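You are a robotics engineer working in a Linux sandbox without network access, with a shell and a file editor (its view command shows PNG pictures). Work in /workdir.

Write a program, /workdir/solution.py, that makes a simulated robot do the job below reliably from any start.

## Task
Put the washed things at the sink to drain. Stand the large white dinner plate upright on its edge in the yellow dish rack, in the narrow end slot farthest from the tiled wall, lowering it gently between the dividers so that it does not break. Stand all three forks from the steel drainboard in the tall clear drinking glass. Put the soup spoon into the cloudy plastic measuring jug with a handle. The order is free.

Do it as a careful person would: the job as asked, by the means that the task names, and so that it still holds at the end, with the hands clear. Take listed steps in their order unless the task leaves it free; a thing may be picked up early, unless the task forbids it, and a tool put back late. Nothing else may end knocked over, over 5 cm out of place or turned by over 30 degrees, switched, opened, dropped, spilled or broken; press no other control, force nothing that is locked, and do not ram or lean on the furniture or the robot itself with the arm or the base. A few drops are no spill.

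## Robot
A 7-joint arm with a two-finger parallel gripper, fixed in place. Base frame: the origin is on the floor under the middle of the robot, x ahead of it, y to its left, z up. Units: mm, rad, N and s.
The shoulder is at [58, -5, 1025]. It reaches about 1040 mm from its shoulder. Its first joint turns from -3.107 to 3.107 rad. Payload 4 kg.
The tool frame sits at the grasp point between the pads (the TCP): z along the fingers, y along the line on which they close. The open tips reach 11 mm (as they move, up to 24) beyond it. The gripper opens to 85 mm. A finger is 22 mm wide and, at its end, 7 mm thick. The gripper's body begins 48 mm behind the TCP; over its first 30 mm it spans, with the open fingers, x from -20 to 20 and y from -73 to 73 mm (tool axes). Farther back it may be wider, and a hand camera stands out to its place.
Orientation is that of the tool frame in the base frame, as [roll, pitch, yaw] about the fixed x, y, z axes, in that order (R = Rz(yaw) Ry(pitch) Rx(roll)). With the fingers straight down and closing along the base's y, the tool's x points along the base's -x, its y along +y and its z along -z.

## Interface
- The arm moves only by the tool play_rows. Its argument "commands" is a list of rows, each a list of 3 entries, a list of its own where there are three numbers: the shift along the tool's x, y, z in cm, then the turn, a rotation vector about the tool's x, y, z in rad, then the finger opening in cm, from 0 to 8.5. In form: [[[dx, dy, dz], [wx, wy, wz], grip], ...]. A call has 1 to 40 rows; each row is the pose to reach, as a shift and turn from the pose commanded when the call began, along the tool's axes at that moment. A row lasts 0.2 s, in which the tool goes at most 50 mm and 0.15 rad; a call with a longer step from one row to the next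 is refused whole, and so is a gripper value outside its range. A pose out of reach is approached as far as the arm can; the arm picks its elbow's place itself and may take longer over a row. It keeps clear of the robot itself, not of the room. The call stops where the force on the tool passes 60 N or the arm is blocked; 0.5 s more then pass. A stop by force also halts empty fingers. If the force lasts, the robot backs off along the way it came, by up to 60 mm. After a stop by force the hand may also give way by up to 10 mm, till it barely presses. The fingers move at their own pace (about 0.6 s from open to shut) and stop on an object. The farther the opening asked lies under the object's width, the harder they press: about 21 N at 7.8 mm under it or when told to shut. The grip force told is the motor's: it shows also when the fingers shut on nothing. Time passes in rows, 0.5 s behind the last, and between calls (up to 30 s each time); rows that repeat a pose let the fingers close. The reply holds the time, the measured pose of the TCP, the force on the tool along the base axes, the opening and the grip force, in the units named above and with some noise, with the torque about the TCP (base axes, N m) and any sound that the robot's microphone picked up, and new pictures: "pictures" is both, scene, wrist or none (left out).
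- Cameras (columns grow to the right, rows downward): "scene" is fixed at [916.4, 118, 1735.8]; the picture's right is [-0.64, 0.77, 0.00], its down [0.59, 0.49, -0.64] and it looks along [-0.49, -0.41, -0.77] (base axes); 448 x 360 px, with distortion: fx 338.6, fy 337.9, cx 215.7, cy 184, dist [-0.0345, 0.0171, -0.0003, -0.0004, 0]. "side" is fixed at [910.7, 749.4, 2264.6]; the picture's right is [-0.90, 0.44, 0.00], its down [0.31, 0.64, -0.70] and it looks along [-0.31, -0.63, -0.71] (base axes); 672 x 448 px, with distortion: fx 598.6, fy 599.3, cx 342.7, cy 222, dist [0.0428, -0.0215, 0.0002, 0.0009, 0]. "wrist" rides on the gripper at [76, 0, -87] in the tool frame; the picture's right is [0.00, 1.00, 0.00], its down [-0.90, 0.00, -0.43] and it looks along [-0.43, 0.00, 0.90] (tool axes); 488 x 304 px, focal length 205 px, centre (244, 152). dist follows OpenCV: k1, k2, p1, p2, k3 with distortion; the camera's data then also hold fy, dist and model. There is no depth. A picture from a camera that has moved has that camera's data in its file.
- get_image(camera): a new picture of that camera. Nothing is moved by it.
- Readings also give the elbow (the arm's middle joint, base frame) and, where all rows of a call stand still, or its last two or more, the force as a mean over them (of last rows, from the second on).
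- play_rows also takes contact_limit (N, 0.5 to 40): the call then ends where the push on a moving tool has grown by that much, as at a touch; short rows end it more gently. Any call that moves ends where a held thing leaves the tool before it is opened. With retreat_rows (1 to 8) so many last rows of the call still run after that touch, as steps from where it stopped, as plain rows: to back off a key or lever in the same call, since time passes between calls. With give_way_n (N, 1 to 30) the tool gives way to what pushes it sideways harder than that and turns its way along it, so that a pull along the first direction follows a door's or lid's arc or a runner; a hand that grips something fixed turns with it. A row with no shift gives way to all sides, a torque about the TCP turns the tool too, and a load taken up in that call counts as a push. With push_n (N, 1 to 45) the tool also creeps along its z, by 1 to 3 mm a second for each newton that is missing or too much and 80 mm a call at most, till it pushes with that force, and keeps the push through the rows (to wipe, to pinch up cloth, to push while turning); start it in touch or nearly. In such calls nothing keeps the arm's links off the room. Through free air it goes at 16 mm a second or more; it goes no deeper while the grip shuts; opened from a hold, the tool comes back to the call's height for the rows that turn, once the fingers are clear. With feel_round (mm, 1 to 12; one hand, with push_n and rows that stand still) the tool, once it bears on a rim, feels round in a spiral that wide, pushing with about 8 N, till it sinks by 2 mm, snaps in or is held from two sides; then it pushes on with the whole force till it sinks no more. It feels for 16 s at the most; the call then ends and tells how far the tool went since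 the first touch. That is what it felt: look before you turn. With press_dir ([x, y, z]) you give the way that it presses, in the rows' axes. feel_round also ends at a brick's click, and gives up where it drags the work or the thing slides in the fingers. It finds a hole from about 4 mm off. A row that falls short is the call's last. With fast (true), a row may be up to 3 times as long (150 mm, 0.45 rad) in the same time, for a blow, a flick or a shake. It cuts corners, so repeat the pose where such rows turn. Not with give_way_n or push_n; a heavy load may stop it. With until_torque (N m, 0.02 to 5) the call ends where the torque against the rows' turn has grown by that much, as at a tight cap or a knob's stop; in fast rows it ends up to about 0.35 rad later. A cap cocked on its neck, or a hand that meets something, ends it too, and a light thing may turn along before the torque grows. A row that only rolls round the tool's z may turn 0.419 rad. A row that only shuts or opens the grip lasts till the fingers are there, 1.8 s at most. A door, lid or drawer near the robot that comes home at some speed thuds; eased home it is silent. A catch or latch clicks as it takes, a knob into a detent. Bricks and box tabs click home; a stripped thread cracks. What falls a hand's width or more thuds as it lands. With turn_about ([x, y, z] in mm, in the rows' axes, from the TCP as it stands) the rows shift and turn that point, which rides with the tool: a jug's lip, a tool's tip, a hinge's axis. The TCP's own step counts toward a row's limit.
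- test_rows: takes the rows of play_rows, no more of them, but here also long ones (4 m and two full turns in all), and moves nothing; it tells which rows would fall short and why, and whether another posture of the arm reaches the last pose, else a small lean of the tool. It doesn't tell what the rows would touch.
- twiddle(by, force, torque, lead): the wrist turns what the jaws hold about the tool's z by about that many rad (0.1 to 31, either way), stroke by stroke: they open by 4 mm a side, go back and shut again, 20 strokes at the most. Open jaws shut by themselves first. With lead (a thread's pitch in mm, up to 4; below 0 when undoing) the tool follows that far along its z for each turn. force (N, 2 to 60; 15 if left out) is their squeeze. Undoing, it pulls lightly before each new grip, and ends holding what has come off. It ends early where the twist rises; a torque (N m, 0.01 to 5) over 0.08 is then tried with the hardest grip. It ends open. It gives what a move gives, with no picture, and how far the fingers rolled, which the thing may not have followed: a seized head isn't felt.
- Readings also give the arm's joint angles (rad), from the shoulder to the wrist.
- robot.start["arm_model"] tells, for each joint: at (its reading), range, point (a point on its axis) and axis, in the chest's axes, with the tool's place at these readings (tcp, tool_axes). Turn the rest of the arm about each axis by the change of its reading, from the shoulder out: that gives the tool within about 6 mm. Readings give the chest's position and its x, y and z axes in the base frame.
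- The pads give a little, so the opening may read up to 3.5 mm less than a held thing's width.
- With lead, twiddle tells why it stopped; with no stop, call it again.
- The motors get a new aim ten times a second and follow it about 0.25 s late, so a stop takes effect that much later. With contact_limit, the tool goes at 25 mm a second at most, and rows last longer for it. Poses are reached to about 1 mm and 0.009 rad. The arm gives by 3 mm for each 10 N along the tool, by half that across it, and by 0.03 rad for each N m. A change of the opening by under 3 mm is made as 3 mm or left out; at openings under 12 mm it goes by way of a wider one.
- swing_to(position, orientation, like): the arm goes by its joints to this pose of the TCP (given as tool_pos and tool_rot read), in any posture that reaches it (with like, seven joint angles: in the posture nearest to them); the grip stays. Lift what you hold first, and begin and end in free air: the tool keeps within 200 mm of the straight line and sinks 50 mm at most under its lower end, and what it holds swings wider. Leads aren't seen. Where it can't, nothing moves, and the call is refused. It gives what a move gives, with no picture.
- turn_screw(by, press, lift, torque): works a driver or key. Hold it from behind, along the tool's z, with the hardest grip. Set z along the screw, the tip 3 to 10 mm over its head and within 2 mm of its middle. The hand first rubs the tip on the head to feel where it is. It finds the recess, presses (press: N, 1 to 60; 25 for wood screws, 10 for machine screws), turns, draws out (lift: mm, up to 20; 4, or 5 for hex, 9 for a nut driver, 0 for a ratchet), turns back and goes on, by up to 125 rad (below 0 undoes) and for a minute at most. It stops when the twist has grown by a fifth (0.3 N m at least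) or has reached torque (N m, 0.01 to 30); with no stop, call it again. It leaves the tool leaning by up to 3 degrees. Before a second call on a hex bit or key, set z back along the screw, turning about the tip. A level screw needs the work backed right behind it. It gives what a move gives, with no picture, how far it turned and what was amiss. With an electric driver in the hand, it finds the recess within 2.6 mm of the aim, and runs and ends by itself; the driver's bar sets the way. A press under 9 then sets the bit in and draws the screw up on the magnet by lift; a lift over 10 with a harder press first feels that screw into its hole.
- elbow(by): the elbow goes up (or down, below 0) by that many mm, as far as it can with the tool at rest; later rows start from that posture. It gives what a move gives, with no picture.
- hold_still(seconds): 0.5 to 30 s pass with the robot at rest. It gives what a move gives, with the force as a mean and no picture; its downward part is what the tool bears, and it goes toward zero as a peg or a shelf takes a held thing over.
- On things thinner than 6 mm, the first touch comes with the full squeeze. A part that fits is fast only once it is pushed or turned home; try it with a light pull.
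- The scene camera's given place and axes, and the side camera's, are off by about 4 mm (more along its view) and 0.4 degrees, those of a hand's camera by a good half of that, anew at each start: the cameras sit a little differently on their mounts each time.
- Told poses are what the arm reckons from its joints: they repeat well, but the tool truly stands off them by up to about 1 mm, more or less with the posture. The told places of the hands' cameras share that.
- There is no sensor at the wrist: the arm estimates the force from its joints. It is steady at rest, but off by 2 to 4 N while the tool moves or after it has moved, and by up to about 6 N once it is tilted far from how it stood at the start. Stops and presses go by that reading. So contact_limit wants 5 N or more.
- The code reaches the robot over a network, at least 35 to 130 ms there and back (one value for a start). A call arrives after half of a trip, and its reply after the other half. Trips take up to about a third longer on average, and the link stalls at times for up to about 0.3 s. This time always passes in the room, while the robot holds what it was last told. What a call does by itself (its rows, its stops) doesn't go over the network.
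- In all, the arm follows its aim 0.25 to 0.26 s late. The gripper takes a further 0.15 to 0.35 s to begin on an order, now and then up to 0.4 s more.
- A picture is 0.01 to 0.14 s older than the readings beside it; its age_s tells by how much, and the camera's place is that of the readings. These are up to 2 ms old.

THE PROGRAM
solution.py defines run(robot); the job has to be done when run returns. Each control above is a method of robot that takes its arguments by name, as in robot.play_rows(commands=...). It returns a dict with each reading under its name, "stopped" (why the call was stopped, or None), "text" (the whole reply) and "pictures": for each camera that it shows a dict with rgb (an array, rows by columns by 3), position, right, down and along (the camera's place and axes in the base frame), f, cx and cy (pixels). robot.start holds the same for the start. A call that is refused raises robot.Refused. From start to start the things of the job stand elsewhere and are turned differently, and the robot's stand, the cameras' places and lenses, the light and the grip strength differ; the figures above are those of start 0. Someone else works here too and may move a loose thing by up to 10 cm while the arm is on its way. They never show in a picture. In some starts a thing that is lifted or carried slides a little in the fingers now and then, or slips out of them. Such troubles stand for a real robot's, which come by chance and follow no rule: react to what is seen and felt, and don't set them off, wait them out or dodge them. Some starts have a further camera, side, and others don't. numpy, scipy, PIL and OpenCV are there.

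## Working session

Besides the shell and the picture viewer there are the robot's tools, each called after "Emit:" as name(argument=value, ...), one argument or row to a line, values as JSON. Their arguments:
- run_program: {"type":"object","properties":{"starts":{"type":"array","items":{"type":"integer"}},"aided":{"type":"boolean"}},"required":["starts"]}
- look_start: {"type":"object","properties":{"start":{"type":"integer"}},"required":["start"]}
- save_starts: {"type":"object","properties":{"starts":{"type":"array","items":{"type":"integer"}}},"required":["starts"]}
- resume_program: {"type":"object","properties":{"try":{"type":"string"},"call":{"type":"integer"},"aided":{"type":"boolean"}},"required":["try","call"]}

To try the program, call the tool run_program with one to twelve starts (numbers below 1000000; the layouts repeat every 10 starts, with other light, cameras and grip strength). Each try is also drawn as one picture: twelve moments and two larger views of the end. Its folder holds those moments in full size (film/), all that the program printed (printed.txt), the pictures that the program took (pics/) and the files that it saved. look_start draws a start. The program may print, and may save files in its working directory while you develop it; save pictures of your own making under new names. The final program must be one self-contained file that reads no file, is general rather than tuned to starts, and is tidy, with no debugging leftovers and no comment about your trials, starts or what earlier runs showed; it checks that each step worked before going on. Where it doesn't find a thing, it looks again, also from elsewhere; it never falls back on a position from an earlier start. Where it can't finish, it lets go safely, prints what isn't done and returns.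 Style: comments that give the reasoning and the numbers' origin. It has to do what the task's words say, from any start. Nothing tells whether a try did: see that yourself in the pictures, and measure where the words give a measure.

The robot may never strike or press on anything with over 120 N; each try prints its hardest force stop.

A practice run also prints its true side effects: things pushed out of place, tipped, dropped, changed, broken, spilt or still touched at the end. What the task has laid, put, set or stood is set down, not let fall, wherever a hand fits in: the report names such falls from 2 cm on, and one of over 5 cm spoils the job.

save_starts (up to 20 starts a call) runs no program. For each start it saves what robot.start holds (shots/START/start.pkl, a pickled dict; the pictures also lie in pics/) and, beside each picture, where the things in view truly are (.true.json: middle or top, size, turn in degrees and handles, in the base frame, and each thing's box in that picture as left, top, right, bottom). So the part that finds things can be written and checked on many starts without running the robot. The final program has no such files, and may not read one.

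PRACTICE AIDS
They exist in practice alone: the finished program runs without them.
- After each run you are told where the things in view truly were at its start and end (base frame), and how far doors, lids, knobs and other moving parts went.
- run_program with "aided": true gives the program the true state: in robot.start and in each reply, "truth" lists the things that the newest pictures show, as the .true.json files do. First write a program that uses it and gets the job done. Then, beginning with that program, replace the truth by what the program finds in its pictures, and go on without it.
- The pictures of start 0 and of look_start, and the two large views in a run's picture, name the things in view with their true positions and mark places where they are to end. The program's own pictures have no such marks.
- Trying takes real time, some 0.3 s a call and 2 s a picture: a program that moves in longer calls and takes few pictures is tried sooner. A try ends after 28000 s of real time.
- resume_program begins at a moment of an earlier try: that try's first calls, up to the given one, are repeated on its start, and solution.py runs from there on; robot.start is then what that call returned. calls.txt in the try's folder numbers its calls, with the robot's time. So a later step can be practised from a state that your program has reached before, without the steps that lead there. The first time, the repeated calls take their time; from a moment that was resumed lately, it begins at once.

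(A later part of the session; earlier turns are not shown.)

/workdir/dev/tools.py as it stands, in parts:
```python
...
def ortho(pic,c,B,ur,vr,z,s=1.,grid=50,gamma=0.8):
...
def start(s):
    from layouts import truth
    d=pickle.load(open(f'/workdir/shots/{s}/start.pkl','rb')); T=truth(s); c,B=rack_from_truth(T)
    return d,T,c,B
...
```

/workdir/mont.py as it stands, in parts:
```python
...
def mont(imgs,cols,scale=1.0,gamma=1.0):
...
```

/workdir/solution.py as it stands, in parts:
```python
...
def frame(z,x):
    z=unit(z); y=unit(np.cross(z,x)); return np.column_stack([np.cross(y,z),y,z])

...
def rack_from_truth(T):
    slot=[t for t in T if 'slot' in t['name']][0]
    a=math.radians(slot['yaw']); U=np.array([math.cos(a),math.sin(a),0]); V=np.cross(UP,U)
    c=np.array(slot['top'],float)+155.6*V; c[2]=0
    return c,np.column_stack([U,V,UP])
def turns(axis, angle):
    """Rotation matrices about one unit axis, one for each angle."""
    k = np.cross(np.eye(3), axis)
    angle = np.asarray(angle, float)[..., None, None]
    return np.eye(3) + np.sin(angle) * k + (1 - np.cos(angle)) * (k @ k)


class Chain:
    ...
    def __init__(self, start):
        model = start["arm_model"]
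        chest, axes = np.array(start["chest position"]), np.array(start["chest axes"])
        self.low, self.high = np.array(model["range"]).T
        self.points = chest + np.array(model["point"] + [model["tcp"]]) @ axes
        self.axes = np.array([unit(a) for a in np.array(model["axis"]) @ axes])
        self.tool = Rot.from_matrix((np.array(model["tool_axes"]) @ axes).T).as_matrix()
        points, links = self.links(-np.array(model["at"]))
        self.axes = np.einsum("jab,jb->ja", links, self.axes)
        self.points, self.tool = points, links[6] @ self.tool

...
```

View /workdir/viz/a.png

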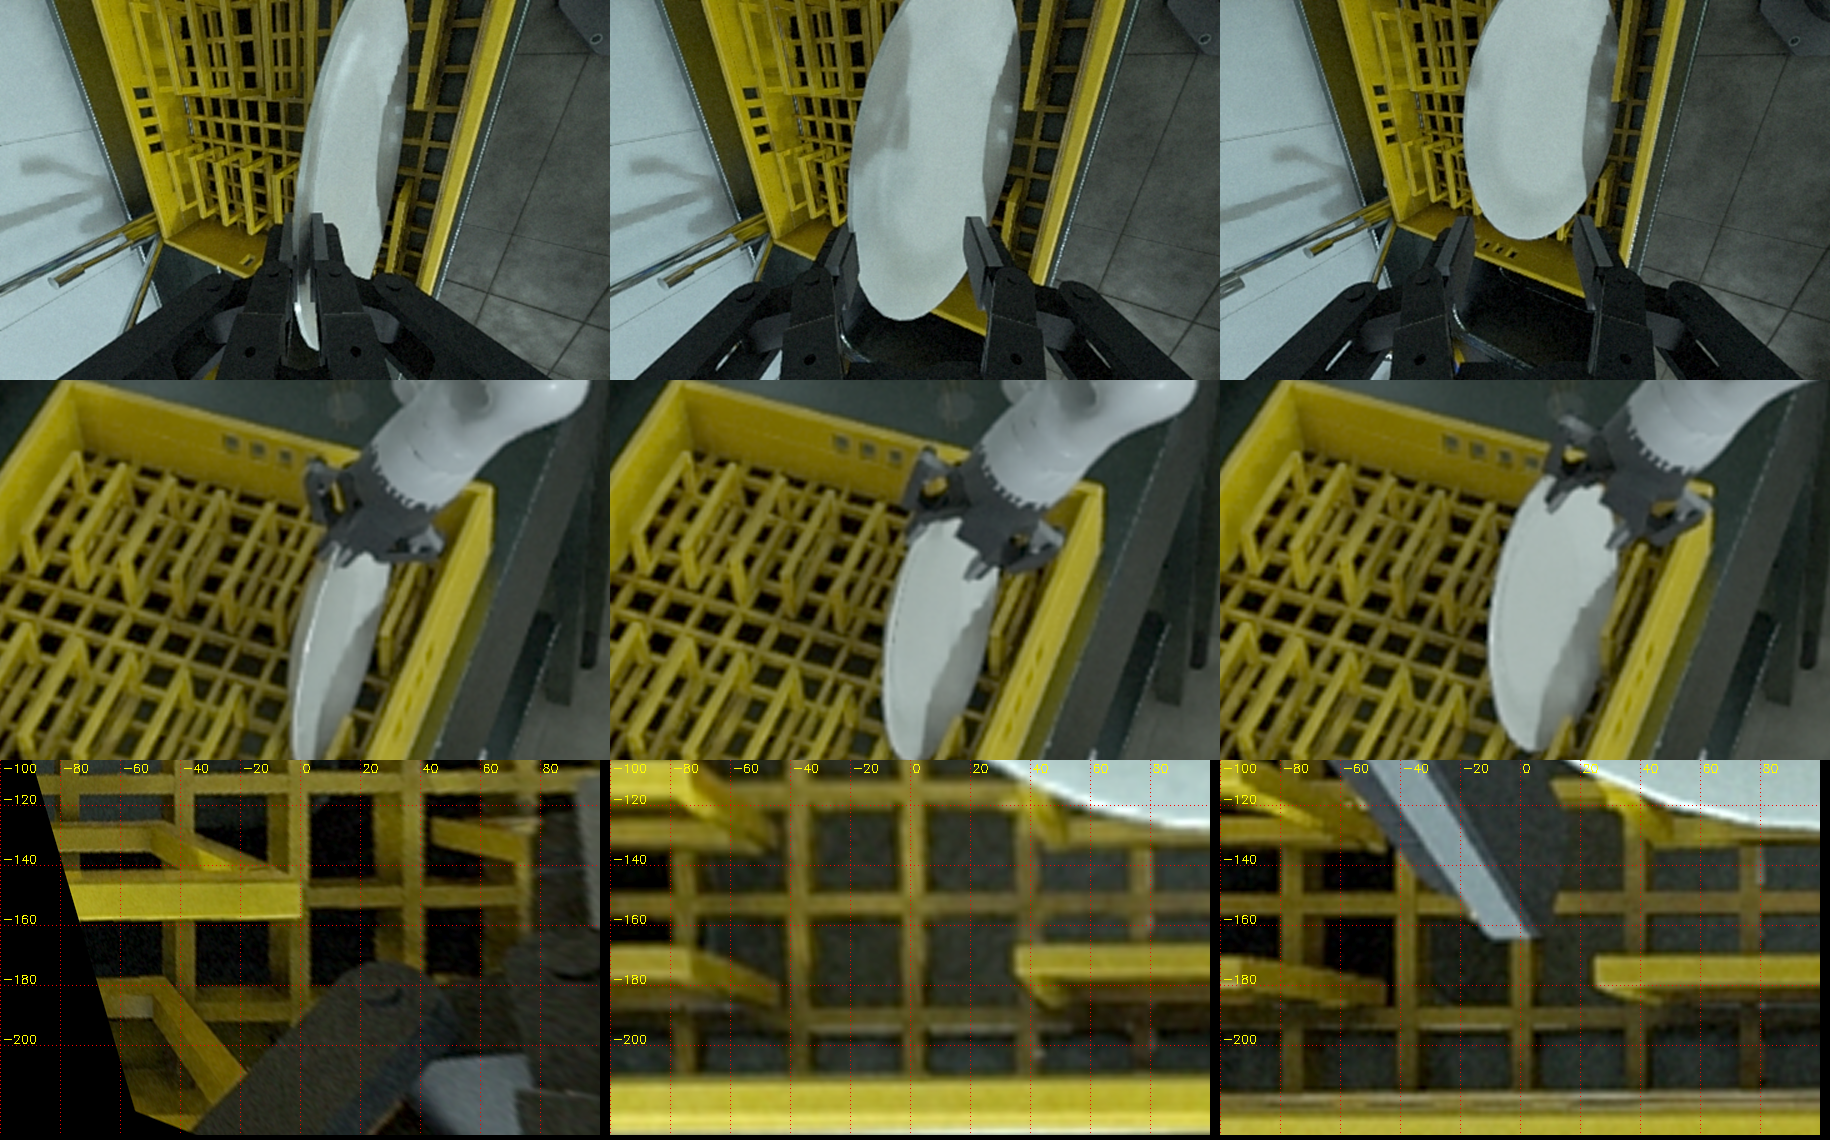

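```bash
cd /workdir
mkdir -p src && cat > src/00_head.py <<'E'
"""Put the washed things at the sink to drain.

The forks go into the glass and the spoon into the jug, heads down; then the
plate is stood in the rack's end slot. The plate comes last because, once
upright, it would be in the arm's way to the glass.

Everything is reckoned in the rack's frame, in mm: the origin lies on the
counter under the rack's middle, x runs along the counter toward the
drainboard, y toward the tiled wall and z up. The rack, the things and their
seat in the fingers are found in pictures. Only sizes are given: those of the
things, the hand and the fittings round the rack, all measured in pictures.
"""
import itertools
import math
from collections import namedtuple

import cv2
import numpy as np
from scipy import ndimage, optimize
from scipy.spatial.transform import Rotation as Rot

X, Y, Z = np.eye(3)


class Trouble(Exception):
    """A step has not worked; the text says why."""


# --------------------------------------------------------------------------
# Geometry
# --------------------------------------------------------------------------

def unit(v):
    v = np.asarray(v, float)
    return v / np.linalg.norm(v, axis=-1, keepdims=True)


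def level(angle):
    """The horizontal unit vector with this heading."""
    angle = np.asarray(angle, float)
    return np.stack([np.cos(angle), np.sin(angle), 0 * angle], -1)


def turns(axis, angle):
    """Rotation matrices about one unit axis, one for each angle."""
    k = np.cross(np.eye(3), axis)
    angle = np.asarray(angle, float)[..., None, None]
    return np.eye(3) + np.sin(angle) * k + (1 - np.cos(angle)) * (k @ k)


def pose(origin=(0, 0, 0), turn=np.eye(3)):
    """4 x 4 poses from origins and rotation matrices (either may be a stack)."""
    origin, turn = np.asarray(origin, float), np.asarray(turn, float)
    out = np.zeros(np.broadcast_shapes(origin.shape[:-1], turn.shape[:-2]) + (4, 4))
    out[..., :3, :3], out[..., :3, 3], out[..., 3, 3] = turn, origin, 1
    return out


def axes(z, x):
    """The rotation with this z axis and with its x axis as near to x as can be."""
    z = unit(z)
    y = unit(np.cross(z, x))
    return np.stack([np.cross(y, z), y, np.broadcast_to(z, y.shape)], -1)


def place(where, points):
    """Points given in a pose's own frame, in the outer frame."""
    return np.asarray(points, float) @ np.swapaxes(where[..., :3, :3], -1, -2) + where[..., None, :3, 3]


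def shifted(where, shift):
    return pose(shift) @ where


def between(first, last, count):
    """Poses on the straight way from first to last, without the first."""
    share = np.arange(1, count + 1)[:, None] / count
    turn = Rot.from_matrix(first[:3, :3].T @ last[:3, :3]).as_rotvec()
    return pose(first[:3, 3] + share * (last[:3, 3] - first[:3, 3]),
                first[:3, :3] @ Rot.from_rotvec(share * turn).as_matrix())


def apart(first, last):
    """Distance and angle between two poses."""
    return (np.linalg.norm(last[:3, 3] - first[:3, 3]),
            Rot.from_matrix(first[:3, :3].T @ last[:3, :3]).magnitude())


inverse = np.linalg.inv


E
cat > src/10_sizes.py <<'E'
# --------------------------------------------------------------------------
# Sizes
# --------------------------------------------------------------------------

# The rack: a square crate with two rows of hoops as dividers.
RACK_HALF, RACK_WALL, RACK_TOP, RACK_FLOOR = 227.5, 10, 100, 11
HOOP_X, HOOP_PITCH, HOOP_THICK, HOOP_TOP = (47, 157), 52, 8, 79
HOOP_Y = HOOP_PITCH * np.arange(-3.5, 4)
SLOT_BACK = HOOP_Y[1] - HOOP_THICK / 2      # the face of the hoop behind the end slot

# The drainboard, from the rack to the dishwasher and from its lip to the splashback.
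BOARD_X, BOARD_Y = (RACK_HALF, 685), (-248, 315)

# The plate's own frame: the middle of its rim's upper edge, z out of the dish.
PLATE_RADIUS, PLATE_DEPTH, PLATE_FOOT = 125, 28, 76
RIM_SLOPE = math.radians(28)

Vessel = namedtuple("Vessel", "name foot mouth height floor")
GLASS = Vessel("glass", 23, 30, 150, 11)
JUG = Vessel("jug", 38, 43, 130, 7)

# Cutlery as it lies, in its own frame: x toward the head, z up from the board.
# Each station gives x, half the width and the height of the upper face.
Cutlery = namedtuple("Cutlery", "name stations vessel")
FORK = Cutlery("fork", np.array([(-98.5, 3, 2.5), (-92, 9.3, 3.3), (0, 3.5, 14.7), (21, 4.5, 9),
                                 (35, 12, 3.7), (50, 12.5, 2.5), (72, 12, 3), (98.5, 11, 8)]), GLASS)
SPOON = Cutlery("spoon", np.array([(-96, 3, 2.5), (-90, 9.3, 3.3), (8, 3.5, 14.7), (30, 4.2, 9),
                                   (40, 13.5, 9), (59, 20, 9), (81, 15.5, 10), (96, 4, 11)]), JUG)


def profile(kind, x):
    """Half width and height of a piece of cutlery at x."""
    return tuple(np.interp(x, kind.stations[:, 0], kind.stations[:, k]) for k in (1, 2))


def cutlery_balls(kind):
    """Spheres (x, y, z, radius) that cover a piece of cutlery."""
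    x = np.linspace(kind.stations[0, 0] + 6, kind.stations[-1, 0] - 6, 12)
    half, top = profile(kind, x)
    return np.column_stack([x, 0 * x, top - 1, np.maximum(half, 7)])


def plate_balls():
    """Spheres that cover the plate's rim and foot."""
    ring = level(np.arange(24) * math.pi / 12)
    return np.vstack([np.column_stack([(PLATE_RADIUS - 4) * ring - 4 * Z, np.full(24, 5)]),
                      np.column_stack([PLATE_FOOT * ring[::2] - (PLATE_DEPTH - 5) * Z, np.full(12, 5)])])


def finger_tip(gap):
    """How far the tips reach past the TCP. The fingers swing on links of 57 mm,
    which gives the told 11 mm when open and 24 mm when shut."""
    return 24 + 57.15 * (math.sqrt(1 - (gap / 114.3 - 0.103) ** 2) - 0.9947)


PAD_BALLS = 12


def hand_balls(gap):
    """Spheres that cover the hand, in the tool's frame; those of the pads come first."""
    tip = finger_tip(gap)
    sides = list(itertools.product((-1, 1), (-1, 1)))
    balls = [(7 * a, b * (gap / 2 + 3.5), tip - back, 4.5) for a, b in sides for back in (4.5, 16, 28)]
    heel, knuckle = np.array([gap / 2 + 20, tip - 46]), np.array([55 + min(gap, 30) / 4, -65 - 0.27 * gap])
    for y, z in [(gap / 2 + 8, tip - 42), heel, (heel + knuckle) / 2, knuckle]:
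        balls += [(8 * a, b * y, z, 10) for a, b in sides]
    balls += [(0, side * 22, z, radius) for side in (-1, 1) for z, radius in ((-68, 22), (-92, 26))]
    balls += [(0, 0, z, 42) for z in range(-125, -300, -35)]
    balls += [(-44, 0, -102, 25), (56, 0, -113, 14), (84, 0, -100, 26)]     # plug box, strut, camera
    balls += [(60, y, -152, 23) for y in (-26, 0, 26)]                      # the arm's vision module
    return np.array(balls, float)


E
cat > src/20_plan.py <<'E'
# --------------------------------------------------------------------------
# Kinematics and obstacles
# --------------------------------------------------------------------------

class Chain:
    """The arm's kinematics from the told arm model, for many postures at once."""

    def __init__(self, start, from_base):
        model = start["arm_model"]
        chest = from_base @ pose(start["chest position"], np.transpose(start["chest axes"]))
        self.low, self.high = np.array(model["range"]).T
        self.points = place(chest, model["point"] + [model["tcp"]])
        self.axes = unit(model["axis"] @ chest[:3, :3].T)
        tool = Rot.from_matrix(chest[:3, :3] @ np.transpose(model["tool_axes"])).as_matrix()
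        # From here on the model is that of the arm with all joints at zero, straight up.
        self.points, links = self.links(-np.array(model["at"]))
        self.axes = np.einsum("jab,jb->ja", links, self.axes)
        self.tool = links[6] @ tool

    def links(self, q):
        """The joints' points (and the TCP), and how each link is turned."""
        turn, links = np.eye(3), []
        points = [np.broadcast_to(self.points[0], q.shape[:-1] + (3,))]
        for j in range(q.shape[-1]):
            turn = turn @ turns(self.axes[j], q[..., j])
            links.append(turn)
            points.append(points[-1] + turn @ (self.points[j + 1] - self.points[j]))
        return np.stack(points, -2), np.stack(links, -3)

    def pose(self, q):
        points, links = self.links(q)
        return pose(points[..., 7, :], links[..., 6, :, :] @ self.tool)

    def solve(self, tool, swivel, branch):
        """Postures for tool poses, with the third joint at swivel and the sixth of
        the sign branch. Also how far each stays from the joints' ends (below 0: none)."""
        turn = tool[..., :3, :3] @ self.tool.T
        wrist = tool[..., :3, 3] + turn @ (self.points[5] - self.points[7])
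        ahead = np.cross(self.axes[1], self.axes[0])
        reach = (wrist - self.points[1]) @ axes(self.axes[0], ahead)
        upper, fore = (np.linalg.norm(self.points[j + 2] - self.points[j]) for j in (1, 3))
        # A first guess as if the joints' axes met; Newton's steps take up their offsets.
        q = np.zeros(np.broadcast_shapes(reach.shape[:-1], np.shape(swivel), np.shape(branch)) + (5,))
        q[..., 2] = swivel
        q[..., 3] = np.arccos(np.clip(((reach ** 2).sum(-1) - upper ** 2 - fore ** 2) / (2 * upper * fore),
                                      -0.95, 0.98))
        out, up = fore * np.sin(q[..., 3]), upper + fore * np.cos(q[..., 3])
        out, aside = out * np.cos(q[..., 2]), -out * np.sin(q[..., 2])
        q[..., 1] = np.arccos(np.clip(reach[..., 2] / np.hypot(up, out), -1, 1)) - np.arctan2(out, up)
        q[..., 0] = (np.arctan2(reach[..., 1], reach[..., 0])
                     - np.arctan2(aside, up * np.sin(q[..., 1]) + out * np.cos(q[..., 1])))
        for _ in range(4):
            points, links = self.links(q)
            rates = np.stack([np.cross(links[..., j, :, :] @ self.axes[j], points[..., 5, :] - points[..., j, :])
                              for j in (0, 1, 3)], -2)
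            step = np.linalg.solve(rates @ np.swapaxes(rates, -1, -2) + 10 * np.eye(3),
                                   rates @ (wrist - points[..., 5, :])[..., None])
            q[..., [0, 1, 3]] += np.clip(step[..., 0], -0.3, 0.3)
        # The three wrist joints are the z-y-z Euler angles of the turn that remains.
        points, links = self.links(q)
        basis = axes(self.axes[4], np.cross(self.axes[5], self.axes[4]))
        m = basis.T @ np.swapaxes(links[..., 3, :, :], -1, -2) @ turn @ basis
        hand = [np.arctan2(branch * m[..., 1, 2], branch * m[..., 0, 2]),
                branch * np.arccos(np.clip(m[..., 2, 2], -1, 1)),
                np.sign(self.axes[6] @ self.axes[4]) * np.arctan2(branch * m[..., 2, 1], -branch * m[..., 2, 0])]
        q = np.concatenate([q[..., :4], np.stack(hand, -1)], -1)
        spare = np.minimum(q - self.low, self.high - q).min(-1)
        return q, np.where(np.linalg.norm(points[..., 5, :] - wrist, axis=-1) < 1.5, spare, -1.0)


# An obstacle is a function that gives points' distances from it.

def box(x, y, z):
    low, high = np.array([x, y, z], float).T

    def distance(points):
        out = np.abs(points - (low + high) / 2) - (high - low) / 2
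        return np.linalg.norm(np.maximum(out, 0), axis=-1) + np.minimum(out.max(-1), 0)
    return distance


def rod(first, last, radius):
    first, span = np.asarray(first, float), np.subtract(last, first)

    def distance(points):
        off = points - first
        share = np.clip((off * span).sum(-1) / (span * span).sum(-1), 0, 1)
        return np.linalg.norm(off - share[..., None] * span, axis=-1) - radius
    return distance


def drum(where, radius, low, high):
    """A cylinder about a pose's z axis."""
    def distance(points):
        own = (points - where[:3, 3]) @ where[:3, :3]
        out = np.hypot(own[..., 0], own[..., 1]) - radius
        over = np.maximum(own[..., 2] - high, low - own[..., 2])
        return np.hypot(np.maximum(out, 0), np.maximum(over, 0)) + np.minimum(np.maximum(out, over), 0)
    return distance


def fittings():
    """What stands fixed round the rack."""
    inner = RACK_HALF - RACK_WALL
    whole, high = (-RACK_HALF, RACK_HALF), (0, RACK_TOP)
    bar = [(660, 290, 525), (660, 282, 350), (660, -393, 118), (1200, -393, 118)]
    spray = [(0, 0, 1000), (-6, -40, 790), (-147, 187, 517), (-140, 180, 330)]
    return {
        "counter": [box((-1500, BOARD_X[1]), (BOARD_Y[0] - 14, 400), (-850, 0))],
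        "lip": [box((-1500, BOARD_X[1]), (BOARD_Y[0] - 14, BOARD_Y[0]), (-50, 8))],
        "wall": [box((-1500, 1500), (BOARD_Y[1], 900), (-850, 2000))],
        "dishwasher": [box((BOARD_X[1], 1400), (-330, 400), (-850, 580))]
        + [rod(a, b, 14) for a, b in zip(bar, bar[1:])],
        "tap": [rod(a, b, 45) for a, b in zip(spray, spray[1:])] + [box((-450, -90), (130, 400), (0, 330))],
        "rack": [box(whole, side, high) for side in ((-RACK_HALF, -inner), (inner, RACK_HALF))]
        + [box(side, whole, high) for side in ((-RACK_HALF, -inner), (inner, RACK_HALF))],
        "hoops": [box(whole, whole, (0, HOOP_TOP))],
    }


class Planner:
    """Finds postures and ways that keep the arm, the hand and its load off the obstacles."""

    # Elbow up or swung up to 90 degrees aside, each with both ways to bend the wrist.
    SWIVEL, BRANCH = (grid.ravel() for grid in np.meshgrid(np.linspace(-1.6, 1.6, 9), (1, -1)))

    def __init__(self, chain):
        self.chain = chain
        self.obstacles = fittings()
        self.random = np.random.default_rng(0)

    def room(self, points, radii, skip=()):
        """The least distance of each set of spheres from the obstacles."""
        least = np.full(points.shape[:-2], np.inf)
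        for name, parts in self.obstacles.items():
            if name not in skip:
                for distance in parts:
                    least = np.minimum(least, (distance(points) - radii).min(-1))
        return least

    def hand_room(self, tool, balls, skip=()):
        return self.room(place(tool, balls[:, :3]), balls[:, 3], skip)

    def arm_room(self, q, balls):
        """The room that the arm's links have, and that the hand has from them."""
        points, links = self.chain.links(q)
        base, shoulder, elbow, wrist = (points[..., j, None, :] for j in (0, 1, 3, 5))
        share = np.linspace(0, 1, 6)[:, None]
        spots = np.concatenate([shoulder + share[2:] * (elbow - shoulder), elbow + share[1:] * (wrist - elbow)], -2)
        # The links are 45 mm in radius and the joints 55; the arm sets its elbow up
        # to 30 mm off the place asked for.
        radii = np.array([65, 70, 78, 85, 72, 64, 58, 54, 55])
        hand = place(pose(points[..., 7, :], links[..., 6, :, :] @ self.chain.tool), balls[:, :3])
        own = np.minimum(rod(base - 200 * Z, shoulder, 65)(hand), rod(shoulder, elbow, 65)(hand))
        return np.minimum(self.room(spots, radii), (own - balls[:, 3]).min(-1))

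    def postures(self, tools, balls):
        """Postures in which the arm can follow ways of the tool by rows.

        tools holds some ways of equally many poses each. Returns, for each posture
        found, the way's number, the joint angles along it and a cost for awkwardness."""
        q, spare = self.chain.solve(tools[:, None], self.SWIVEL[:, None], self.BRANCH[:, None])
        spare = spare.min(-1)
        bend = np.abs(q[..., 5]).min(-1)
        # A straight wrist or elbow makes joints race, and so does a jump between two poses.
        fine = ((spare > 0.06) & (bend > 0.25) & (q[..., 3].min(-1) > 0.35) & (q[..., 1].min(-1) > -0.45)
                & (np.abs(np.diff(q, axis=2)).max((2, 3), initial=0) < 0.7))
        way, q, spare, bend = np.nonzero(fine)[0], q[fine], spare[fine], bend[fine]
        room = self.arm_room(q, balls).min(-1)
        cost = (0.6 * np.abs(q[:, 0, 2]) + 6 * np.maximum(0.3 - spare, 0) + 3 * np.maximum(0.6 - bend, 0)
                + np.maximum(40 - room, 0) / 20)
        return way[room > 10], q[room > 10], cost[room > 10]

    def route(self, first, last, balls, allowed=None):
        """Postures to swing through from first to last: straight if that is free, else
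        by way of one or two postures drawn at random. allowed may rule out tool poses."""
        def room(q):
            tool = self.chain.pose(q)
            least = np.minimum(self.hand_room(tool, balls), self.arm_room(q, balls))
            return least if allowed is None else np.where(allowed(tool), least, -1)

        ends = room(np.array([first, last]))

        def free(a, b):
            q = np.linspace(a, b, 2 + int(np.abs(b - a).max() / 0.03))
            # 25 mm of room is wanted, but an end may be tighter, and so may the way near it.
            wanted = np.minimum(25, np.minimum(ends[0] - 2 + 40 * np.abs(q - first).max(1),
                                               ends[1] - 2 + 40 * np.abs(q - last).max(1)))
            return all((room(q[part]) >= wanted[part]).all() for part in (slice(2, None, 5), slice(None)))

        if free(first, last):
            return [last]
        for spread in (0.25, 0.5, 0.9):
            via = (first + self.random.uniform(0, 1, (500, 1)) * (last - first)
                   + spread * self.random.normal(size=(500, 7)) * (0.6, 0.6, 0.6, 0.8, 1, 1, 1))
            via = np.clip(via, self.chain.low + 0.1, self.chain.high - 0.1)
            via = via[(room(via) > 30) & (via[:, 1] > -0.5) & (via[:, 3] > 0.3)]
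            via = via[np.argsort(np.linalg.norm(via - first, axis=1) + np.linalg.norm(via - last, axis=1))][:50]
            heads, tails = [], []
            for q in via:
                head, tail = free(first, q), free(q, last)
                if head and tail:
                    return [q, last]
                heads += [q] * head
                tails += [q] * tail
            for a, b in itertools.product(heads[:8], tails[:8]):
                if free(a, b):
                    return [a, b, last]
        return None


E
cat > src/30_arm.py <<'E'
# --------------------------------------------------------------------------
# Moving the robot
# --------------------------------------------------------------------------

class Arm:
    """The robot's controls and readings in the rack's frame."""

    def __init__(self, robot, rack):
        self.robot = robot
        self.reply = robot.start
        self.opening = min(85, robot.start["finger_gap"])
        self.load = np.zeros((0, 4))        # spheres that cover what is held, in the tool's frame
        self.to_base = rack
        self.planner = Planner(Chain(robot.start, inverse(rack)))
        self.aim = self.tool

    def reframe(self, rack):
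        """Go over to a better known frame of the rack."""
        self.aim = inverse(rack) @ self.to_base @ self.aim
        self.to_base = rack
        self.planner.chain = Chain(self.robot.start, inverse(rack))

    @property
    def tool(self):
        turn = Rot.from_euler("xyz", self.reply["tool_rot"]).as_matrix()
        return inverse(self.to_base) @ pose(self.reply["tool_pos"], turn)

    @property
    def joints(self):
        return np.array(self.reply["joint angles"])

    @property
    def gap(self):
        return self.reply["finger_gap"]

    @property
    def force(self):
        return self.reply.get("mean force", self.reply["contact_force"]) @ self.to_base[:3, :3]

    @property
    def balls(self):
        return np.vstack([hand_balls(self.gap), self.load])

    def play(self, poses, **options):
        """One row for each pose. Returns whether the tool has come to the last one."""
        for k in range(0, len(poses), 40):
            steps = inverse(self.aim) @ poses[k:k + 40]
            rows = [[(step[:3, 3] / 10).tolist(), Rot.from_matrix(step[:3, :3]).as_rotvec().tolist(),
                     float(self.opening) / 10] for step in steps]
            self.reply = self.robot.play_rows(commands=rows, **options)
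            self.aim = poses[k + len(rows) - 1]
            off, askew = apart(self.aim, self.tool)
            if self.reply["stopped"] or "out of reach" in self.reply["text"] or off > 12 or askew > 0.1:
                self.aim = self.tool
                return False
        return True

    def line(self, *goals, step=20, rest=1, **options):
        """Go straight through the goals by so many mm a row (and 0.005 rad for each mm)."""
        poses = [self.aim[None]]
        for goal in goals:
            far, angle = apart(poses[-1][-1], goal)
            poses.append(between(poses[-1][-1], goal, max(1, math.ceil(max(far, angle / 0.005) / step))))
        return self.play(np.concatenate(poses[1:] + [goals[-1][None]] * rest), **options)

    def grip(self, opening):
        self.opening = opening
        self.play(self.aim[None])

    def swing(self, q, allowed=None):
        """Go to a posture by the joints, round the obstacles. Returns whether that worked."""
        chain = self.planner.chain
        route = self.planner.route(self.joints, q, self.balls, allowed)
        for goal in route or ():
            # Short swings keep the arm's own way close to the one that was checked.
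            count = 1 + int(np.abs(goal - self.joints).max() / 0.9)
            for posture in np.linspace(self.joints, goal, count + 1)[1:]:
                tool = chain.pose(posture)
                base = self.to_base @ tool
                try:
                    self.reply = self.robot.swing_to(
                        position=base[:3, 3].tolist(), like=posture.tolist(),
                        orientation=Rot.from_matrix(base[:3, :3]).as_euler("xyz").tolist())
                except self.robot.Refused:
                    return False
                if self.reply["stopped"] or apart(tool, self.tool)[0] > 12:
                    self.aim = self.tool
                    return False
                self.aim = tool
        return route is not None

    def reach(self, tools, costs=0.0, allowed=None):
        """Swing to the handiest of these tool poses. Returns its number, or None."""
        tools = np.asarray(tools)
        costs = np.broadcast_to(costs, len(tools))
        free = np.nonzero(self.planner.hand_room(tools, self.balls) > 20)[0]
        way, q, cost = self.planner.postures(tools[free, None], self.balls)
        cost = cost + costs[free[way]] + 0.5 * np.linalg.norm(q[:, 0] - self.joints, axis=1)
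        for k in np.argsort(cost)[:4]:
            if self.swing(q[k, 0], allowed):
                return free[way[k]]
        return None

    def look(self, camera="wrist"):
        picture = self.robot.get_image(camera=camera)["pictures"][camera]
        return View(picture, self.to_base, self.gap if camera == "wrist" else None)


E
cat > t.py <<'E'
from dev.tools import *
ims=[]
S=pickle.load(open('runs/002_start0/shots.pkl','rb')); c,B=rack_from_truth(S[0]['truth'])
for i in (14,12,9,4,7): 
    print(B.T@(S[i]['position']-c)); ims.append(ortho(S[i],c,B,(220,500),(-290,-190),850,3.2,10,.6))
for s in (3,4,14):
    d,T,c,B=start(s); p=d['pictures']['wrist']; print(B.T@(p['position']-c)); ims.append(ortho(p,c,B,(260,540),(-290,-190),850,3.2,10,.6))
cv2.imwrite('viz/a.png',mont(ims,2))
E
python3 t.py
```

```text
[ 471.1452483  -226.09854608  977.5       ]
[ 470.79169491 -206.37026689 1187.6       ]
[ 356.66466043 -225.74499269 1187.3       ]
[ 110.94505397 -261.45388514 1131.3       ]
[ 111.157186   -364.90360723  992.        ]
[ 514.27876196 -272.48475093 1278.1       ]
[ 353.27054788 -197.6021428  1277.8       ]
[   8.34386002 -395.45062018 1216.5       ]
```

View /workdir/viz/a.png

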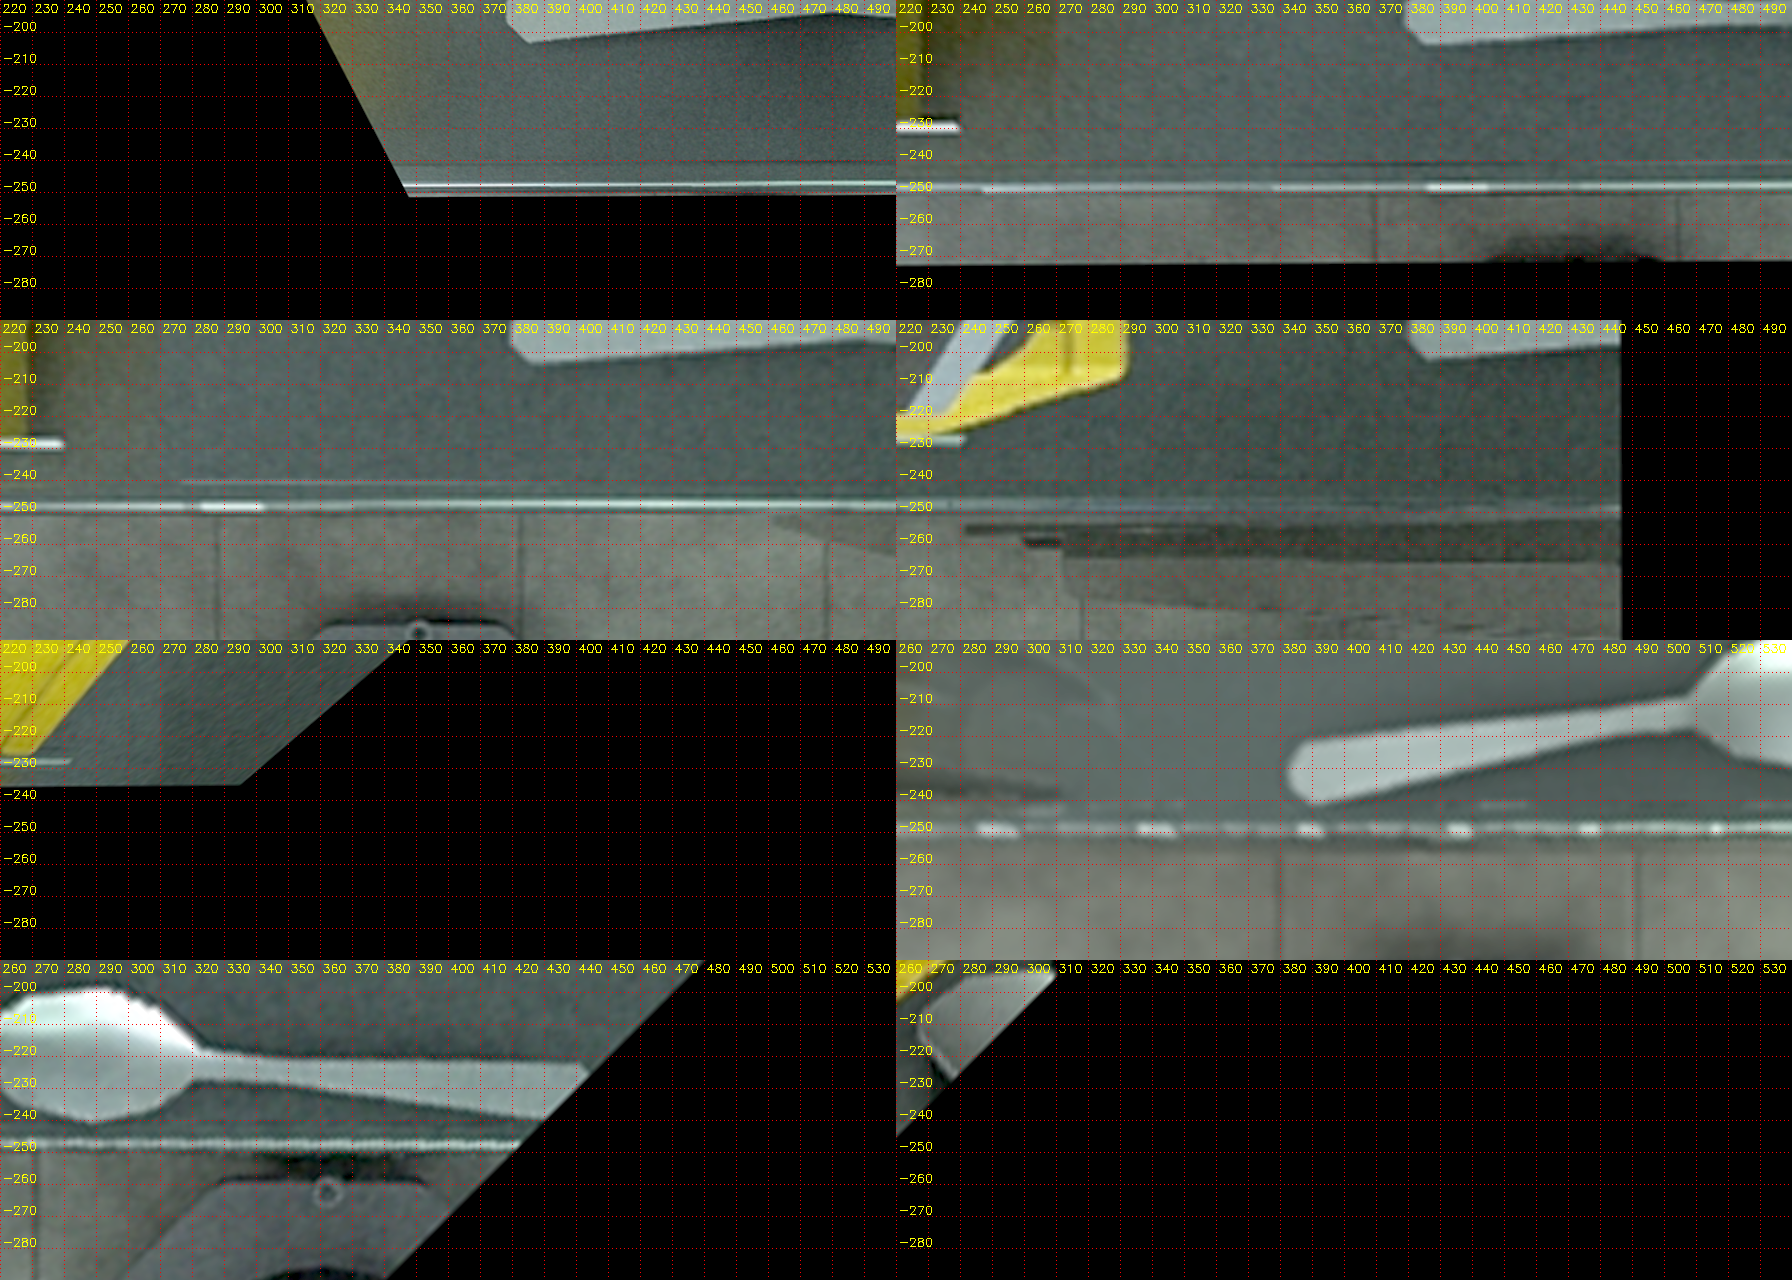

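```bash
cd /workdir && cat > src/40_view.py <<'E'
# --------------------------------------------------------------------------
# Pictures
# --------------------------------------------------------------------------

CAMERA = pose((76, 0, -87), axes((-0.43, 0, 0.9), Y))       # the hand camera in the tool's frame


class View:
    """A picture with its camera in the rack's frame."""

    def __init__(self, picture, to_base, gap=None):
        self.picture, self.gap = picture, gap
        self.rgb = picture["rgb"].astype(np.float32)
        self.focal = np.array([picture["f"], picture.get("fy", picture["f"])])
        # Pixel k spans k to k + 1 in the told model, so its middle is half a pixel on.
        self.centre = np.array([picture["cx"], picture["cy"]]) - 0.5
        self.camera = inverse(to_base) @ pose(picture["position"], axes(picture["along"], picture["right"]))
        self.eye = self.camera[:3, 3]
E
cat > dev/aid.py <<'E'
import pickle
def rack_truth(T):
    slot=[t for t in T if 'slot' in t['name']][0]
    R=turns(Z,math.radians(slot['yaw'])); c=np.array(slot['top'],float)+155.6*R[:,1]; c[2]=850
    return pose(c,R)
SHOTS=[]
def logged(robot):
    class L:
        start=robot.start; Refused=robot.Refused; last=robot.start; calls=0
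        def __getattr__(s,k):
            f=getattr(robot,k)
            def g(**kw):
                L.calls+=1
                r=f(**kw)
                if k=='get_image':
                    p=dict(r['pictures'][kw['camera']]); p.update(truth=r.get('truth'),cam=kw['camera'],gap=L.last['finger_gap'],call=L.calls,tool_pos=L.last['tool_pos'],tool_rot=L.last['tool_rot'],tag=TAG[0]); SHOTS.append(p)
                elif 'tool_pos' in r: L.last=r
                return r
            return g
    return L()
TAG=['']
def save(): pickle.dump(SHOTS,open('shots.pkl','wb'))
def truths(T,rack,name):
    out=[]
    for t in T or ():
        if name in t['name'] and 'centre' in t:
            c=place(inverse(rack),[t['centre']])[0]; yaw=math.radians(t.get('yaw',0))-math.atan2(rack[1,0],rack[0,0])
            out.append((c,yaw,t))
    return out
def tell(arm,name,cam='scene',near=None):
    v=arm.look(cam)
    for c,yaw,t in truths(SHOTS[-1]['truth'],arm.to_base,name):
        own=place(inverse(arm.tool),[c])[0]
        if near is None or np.linalg.norm(own)<near:
            print('   TRUE',t['name'],c.round(),'yaw',round((math.degrees(yaw)+180)%360-180),'tilt',t['tilt'],np.array(t['foot_top_z'])-850,'in tool',own.round(1))
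def state(arm,tag=''):
    print(tag,'at',arm.tool[:3,3].round(1),'aim',arm.aim[:3,3].round(1),'F',arm.force.round(1),'gap',arm.gap,arm.reply['grip_force'],'q',arm.joints.round(2),arm.reply['stopped'],'t',arm.reply['time'])
def true_obstacles(arm,T):
    P=arm.planner.obstacles
    for c,yaw,t in truths(T,arm.to_base,'glass'): P['glass']=[drum(pose(c*(1,1,0)),30,0,150)]; g=c*(1,1,0)
    for c,yaw,t in truths(T,arm.to_base,'jug'):
        j=c*(1,1,0)-27.5*level(yaw); P['jug']=[drum(pose(j),43,0,130),drum(pose(j+78*level(yaw)),20,0,120)]
    for c,yaw,t in truths(T,arm.to_base,'plate'): P['plate']=[drum(pose(c),125,-19,19)]
    return g,j
E
cat > dev/e5.py <<'E'
def grip_pose(x,lean,side,gap=15):
    z=X*math.sin(lean)-Z*math.cos(lean)
    edge=np.array([x+8*math.sin(lean),0,11*abs(math.sin(lean))+0.5])
    return pose(edge-finger_tip(gap)*z,axes(z,side*X))
def run(robot):
    robot=logged(robot); T=robot.start['truth']; arm=Arm(robot,rack_truth(T)); g,j=true_obstacles(arm,T)
    try:
        arm.grip(0)
        down=axes(-Z,-Y)
        for x,y in ((400,-241),(400,-225),(400,-249)):
            print(arm.reach([pose((x,y,90),down)])); arm.line(pose((x,y,45),down)); state(arm)
            arm.line(pose((x,y,15),down),step=1,contact_limit=5); state(arm,'touch'); 
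            arm.line(pose((x,y,90),down))
        print(arm.reply['text'])
        for lean,side in ((0,1),(20,1),(40,1),(0,-1),(20,-1),(40,-1)):
            print('====',lean,side); TAG[0]=f'{lean} {side}'
            arm.look('scene')
            c,yaw,t=min(truths(SHOTS[-1]['truth'],arm.to_base,'fork'),key=lambda a:np.linalg.norm(a[0]-(477,2,0)))
            item=pose(c*(1,1,0),turns(Z,yaw)); G=grip_pose(-60,math.radians(lean),side); tool=item@G
            arm.grip(30)
            ways=np.array([[shifted(tool,80*Z),shifted(tool,10*Z)]])
            w,q,cost=arm.planner.postures(ways,arm.balls)
            if not len(w): print('no posture'); continue
            k=np.argmin(cost+.5*np.linalg.norm(q[:,0]-arm.joints,axis=1))
            if not arm.swing(q[k,0]): print('no swing'); continue
            arm.look(); arm.line(shifted(tool,6*Z)); arm.look()
            arm.line(shifted(tool,-6*Z),step=1,contact_limit=5); state(arm,'touch')
            at=shifted(arm.tool,1*Z); arm.line(at); state(arm); arm.grip(0); state(arm,'shut')
            arm.line(shifted(at,80*Z),step=10); state(arm,'lifted'); arm.look(); tell(arm,'fork',near=120)
            seat=inverse(G); b=cutlery_balls(FORK); arm.load=np.column_stack([place(seat,b[:,:3]),b[:,3]]); back=arm.joints
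            f=level(np.radians(np.arange(0,360,15))); tau=math.radians(7)
            d=-Z*math.cos(tau)-f*math.sin(tau); n=-f*math.cos(tau)+Z*math.sin(tau)
            items=pose(g+175*Z-8*f-98*d,axes(n,d))
            k=arm.reach(items@G); print('az',None if k is None else 15*k); state(arm); arm.look(); tell(arm,'fork',near=120)
            arm.line(shifted(arm.aim,-70*f[k])); arm.look(); arm.line(shifted(arm.aim,70*f[k]))
            arm.swing(back); arm.line(shifted(at,8*Z)); arm.line(at,step=2); arm.grip(30); arm.load=arm.load[:0]; arm.line(shifted(at,80*Z)); tell(arm,'fork',near=150)
    finally: save()
E
cat src/[0-4]*.py dev/aid.py dev/e5.py > solution.py
```

```text
(no output)
```

Emit:
run_program(
  starts=[5],
  aided=true,
)

```text
start 5: the program crashed; ended at 50 s after 28 calls; force stops 0; side effects: wet fork is still touched; picture: runs/006_start5/film.png
truly, at the start (base frame, mm): dinner plate middle [523.0, -283.0, 945.0], turned -135.0 degrees; dish rack's front slot top [510.0, -116.0, 861.0], turned -135.0 degrees; fork middle [284.0, -565.0, 857.0], turned -135.0 degrees; tall glass middle [329.0, -395.0, 925.0], turned -160.0 degrees; fork middle [238.0, -519.0, 857.0], turned -135.0 degrees; fork middle [73.0, -576.0, 857.0], turned 154.0 degrees; soup spoon middle [148.0, -425.0, 857.0], turned -135.0 degrees; measuring jug middle [305.0, -699.0, 915.0], turned 72.0 degrees
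truly, at the end (base frame, mm): dinner plate middle [523.0, -283.0, 945.0], turned -135.0 degrees; dish rack's front slot top [510.0, -116.0, 861.0], turned -135.0 degrees; fork middle [284.0, -565.0, 937.0], turned -135.0 degrees; tall glass middle [329.0, -395.0, 925.0], turned -160.0 degrees; fork middle [238.0, -519.0, 857.0], turned -135.0 degrees; fork middle [73.0, -576.0, 857.0], turned 154.0 degrees; soup spoon middle [148.0, -425.0, 857.0], turned -135.0 degrees; measuring jug middle [305.0, -699.0, 915.0], turned 72.0 degrees; dish rack middle [620.0, -226.0, 900.0], turned -135.0 degrees
48.8   24.6] aim [ 399.7 -248.8   24.6] F [0.1 1.6 1.1] gap 0.0 21.3 q [-1.28  0.34 -0.    2.08  0.01  0.71 -2.66] stopped in row 22: the force on the tool changed by as much as was asked; the commanded pose now lies on the row's line, as far along as the tool got t 29.9
time: 31.6
tool_pos: [160.6, -333.0, 939.8]
tool_rot: [3.139, 0.004, 2.356]
contact_force: [2.4, -0.5, -3.0]
ft_torque: [0.11, 0.27, 0.01]
finger_gap: 0.0
grip_force: 20.8
joint angles: [-1.274, 0.223, 0.014, 1.977, -0.01, 0.937, -2.632]
elbow: [82.0, -91.0, 1435.2]
joints allow a turn about the tool's z of: [0.524, -6.283]
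chest position: [-0.0, 0.1, 1024.8]
chest axes: [[1.0, 0.0, 0.0], [0.0, 1.0, 0.0], [0.0, 0.0, 1.0]]
==== 0 1
touch at [417.5   1.9  23.9] aim [417.5   1.9  23.9] F [-1.6  1.2  0.4] gap 30.0 0.1 q [-1.1   0.8   0.01  1.21 -0.01  1.13 -1.25] stopped in row 11: the force on the tool changed by as much as was asked; the commanded pose now lies on the row's line, as far along as the tool got t 43.8
 at [417.5   2.2  25. ] aim [417.5   1.9  24.9] F [-1.9  2.3 -1.2] gap 30.0 0.1 q [-1.1   0.8   0.01  1.21 -0.01  1.14 -1.25] None t 44.8
shut at [417.5   2.2  25.1] aim [417.5   1.9  24.9] F [-1.9  2.5 -1.2] gap 15.9 25.6 q [-1.1   0.8   0.01  1.21 -0.01  1.14 -1.25] None t 46.5
lifted at [418.    1.9 104.8] aim [417.5   1.9 104.9] F [-1.5  1.8 -0.6] gap 15.9 25.3 q [-1.09  0.73  0.03  1.07 -0.02  1.34 -1.24] None t 48.9
   TRUE fork [477.   2.  87.] yaw 0 tilt 0 [79. 94.] in tool [59.3 -0.3 17.8]
az None
 at [418.    1.9 104.8] aim [417.5   1.9 104.9] F [-1.5  1.8 -0.6] gap 15.9 25.3 q [-1.09  0.73  0.03  1.07 -0.02  1.34 -1.24] None t 48.9
   TRUE fork [477.   2.  87.] yaw 0 tilt 0 [79. 94.] in tool [59.3 -0.3 17.8]
Traceback (most recent call last):
  File "solution.py", line 580, in run
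    arm.line(shifted(arm.aim,-70*f[k])); arm.look(); arm.line(shifted(arm.aim,70*f[k]))
    ~~~~~~~~^^^^^^^^^^^^^^^^^^^^^^^^^^^
  File "solution.py", line 437, in line
    far, angle = apart(poses[-1][-1], goal)
                 ~~~~~^^^^^^^^^^^^^^^^^^^^^
  File "solution.py", line 85, in apart
    return (np.linalg.norm(last[:3, 3] - first[:3, 3]),
                           ~~~~~~~~~~~~^~~~~~~~~~~~~~
ValueError: operands could not be broadcast together with shapes (1,4,4) (3,)
```

```bash
cd /workdir && grep -E "^touch" runs/006_start5/printed.txt | cut -c1-110; sed -i 's/g+175\*Z/g+185*Z/; s/for x,y in ((400,-241),(400,-225),(400,-249)):/for x,y in ():/' dev/e5.py && cat src/[0-4]*.py dev/aid.py dev/e5.py > solution.py
```

```text
touch at [ 400.2 -241.4   24.6] aim [ 400.2 -241.4   24.6] F [-0.6  2.1 -0.1] gap 0.0 21.3 q [-1.2   0.35  0.0
touch at [ 399.9 -225.3   24. ] aim [ 399.9 -225.3   24. ] F [-0.3  2.1  2. ] gap 0.0 20.9 q [-1.18  0.38  0.0
touch at [ 399.7 -248.8   24.6] aim [ 399.7 -248.8   24.6] F [0.1 1.6 1.1] gap 0.0 21.3 q [-1.28  0.34 -0.    
touch at [417.5   1.9  23.9] aim [417.5   1.9  23.9] F [-1.6  1.2  0.4] gap 30.0 0.1 q [-1.1   0.8   0.01  1.2
```

Emit:
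run_program(
  starts=[5],
  aided=true,
)

```text
start 5: the program ran to its end; ended at 248 s after 172 calls; force stops 1, the hardest at 77 N; side effects: none; picture: runs/007_start5/film.png
truly, at the start (base frame, mm): dinner plate middle [523.0, -283.0, 945.0], turned -135.0 degrees; dish rack's front slot top [510.0, -116.0, 861.0], turned -135.0 degrees; fork middle [284.0, -565.0, 857.0], turned -135.0 degrees; tall glass middle [329.0, -395.0, 925.0], turned -160.0 degrees; fork middle [238.0, -519.0, 857.0], turned -135.0 degrees; fork middle [73.0, -576.0, 857.0], turned 154.0 degrees; soup spoon middle [148.0, -425.0, 857.0], turned -135.0 degrees; measuring jug middle [305.0, -699.0, 915.0], turned 72.0 degrees
truly, at the end (base frame, mm): dinner plate middle [523.0, -283.0, 945.0], turned -135.0 degrees; dish rack's front slot top [510.0, -116.0, 861.0], turned -135.0 degrees; fork middle [334.0, -513.0, 857.0], turned -135.0 degrees; tall glass middle [311.0, -350.0, 925.0], turned -161.0 degrees; fork middle [238.0, -519.0, 857.0], turned -137.0 degrees; fork middle [73.0, -576.0, 857.0], turned 154.0 degrees; soup spoon middle [148.0, -425.0, 857.0], turned -135.0 degrees; measuring jug middle [305.0, -699.0, 915.0], turned 72.0 degrees; dish rack middle [620.0, -226.0, 900.0], turned -135.0 degrees
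[ 1.6  0.9 -1.3] gap 30.0 0.1 q [-0.91  0.65  0.03  1.58  0.42  0.92  1.42] stopped in row 10: the force on the tool changed by as much as was asked; the commanded pose now lies on the row's line, as far along as the tool got t 183.4
 at [411.4 -60.7  27.4] aim [411.5 -60.8  27.3] F [ 0.9  0.8 -1.9] gap 30.0 0.1 q [-0.91  0.65  0.03  1.58  0.42  0.92  1.42] None t 184.6
shut at [411.4 -60.7  27.5] aim [411.5 -60.8  27.3] F [ 0.9  0.8 -1.8] gap 15.9 25.6 q [-0.91  0.65  0.03  1.58  0.42  0.92  1.42] None t 185.9
lifted at [411.5 -61.1 107.1] aim [411.5 -60.8 107.3] F [-1.2  1.2 -2.9] gap 15.9 25.9 q [-0.92  0.55  0.01  1.46  0.38  1.12  1.51] None t 188.3
   TRUE fork [405.   1.   7.] yaw 0 tilt 0 [ 0. 15.] in tool [42.4 61.5 91.1]
   TRUE fork [477. -63.  87.] yaw -2 tilt 0 [79. 94.] in tool [-54.9   0.7  41.4]
az 150
 at [338.9 -93.3 350.6] aim [338.4 -93.6 350.9] F [ 3.   2.6 -1.8] gap 15.9 25.6 q [-1.59  0.4   0.01  1.4  -1.04  1.72  1.91] None t 195.6
   TRUE fork [329. -87. 283.] yaw -28 tilt 83 [184. 382.] in tool [-54.7   0.4  41.5]
   TRUE fork [405.   1.   7.] yaw 0 tilt 0 [ 0. 15.] in tool [42.9 61.3 91.2]
   TRUE fork [477. -63.   7.] yaw -2 tilt 0 [ 0. 15.] in tool [-27.2   0.6 116.8]
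==== 40 -1
touch at [406.4 -60.1  25.4] aim [406.4 -60.1  25.4] F [ 0.3  3.4 -0.8] gap 30.0 0.0 q [-0.7   0.74  0.04  1.63  0.81  1.02  0.96] stopped in row 11: the force on the tool changed by as much as was asked; the commanded pose now lies on the row's line, as far along as the tool got t 221.9
 at [406.7 -60.4  26.7] aim [406.4 -60.1  26.4] F [ 1.6  3.6 -2.1] gap 30.0 0.0 q [-0.7   0.73  0.04  1.63  0.81  1.02  0.97] None t 223.0
shut at [406.7 -60.4  26.7] aim [406.4 -60.1  26.4] F [ 1.6  3.5 -2.1] gap 15.6 26.0 q [-0.7   0.73  0.04  1.63  0.81  1.02  0.96] None t 224.2
lifted at [406.8 -60.8 106.1] aim [406.4 -60.1 106.4] F [ 0.   2.4 -2.9] gap 15.6 25.8 q [-0.72  0.61  0.02  1.55  0.75  1.17  1.11] None t 226.7
   TRUE fork [405.   1.   7.] yaw 0 tilt 0 [ 0. 15.] in tool [66.6 61.2 73.6]
   TRUE fork [478. -64.  87.] yaw -2 tilt 0 [79. 94.] in tool [-42.4  -0.4  60.4]
az 90
 at [ 325.8 -100.   355.9] aim [325.3 -99.7 355.5] F [ 2.   1.7 -1.5] gap 15.6 25.6 q [-1.16 -0.13 -0.02  1.74 -0.33  0.84  0.49] None t 232.7
   TRUE fork [325. -89. 283.] yaw -94 tilt 83 [184. 382.] in tool [-42.1  -0.5  60.5]
   TRUE fork [405.   1.   7.] yaw 0 tilt 0 [ 0. 15.] in tool [66.8 60.6 73.8]
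   TRUE fork [477. -63.   7.] yaw -2 tilt 0 [ 0. 15.] in tool [  9.9  -0.4 121.7]
```

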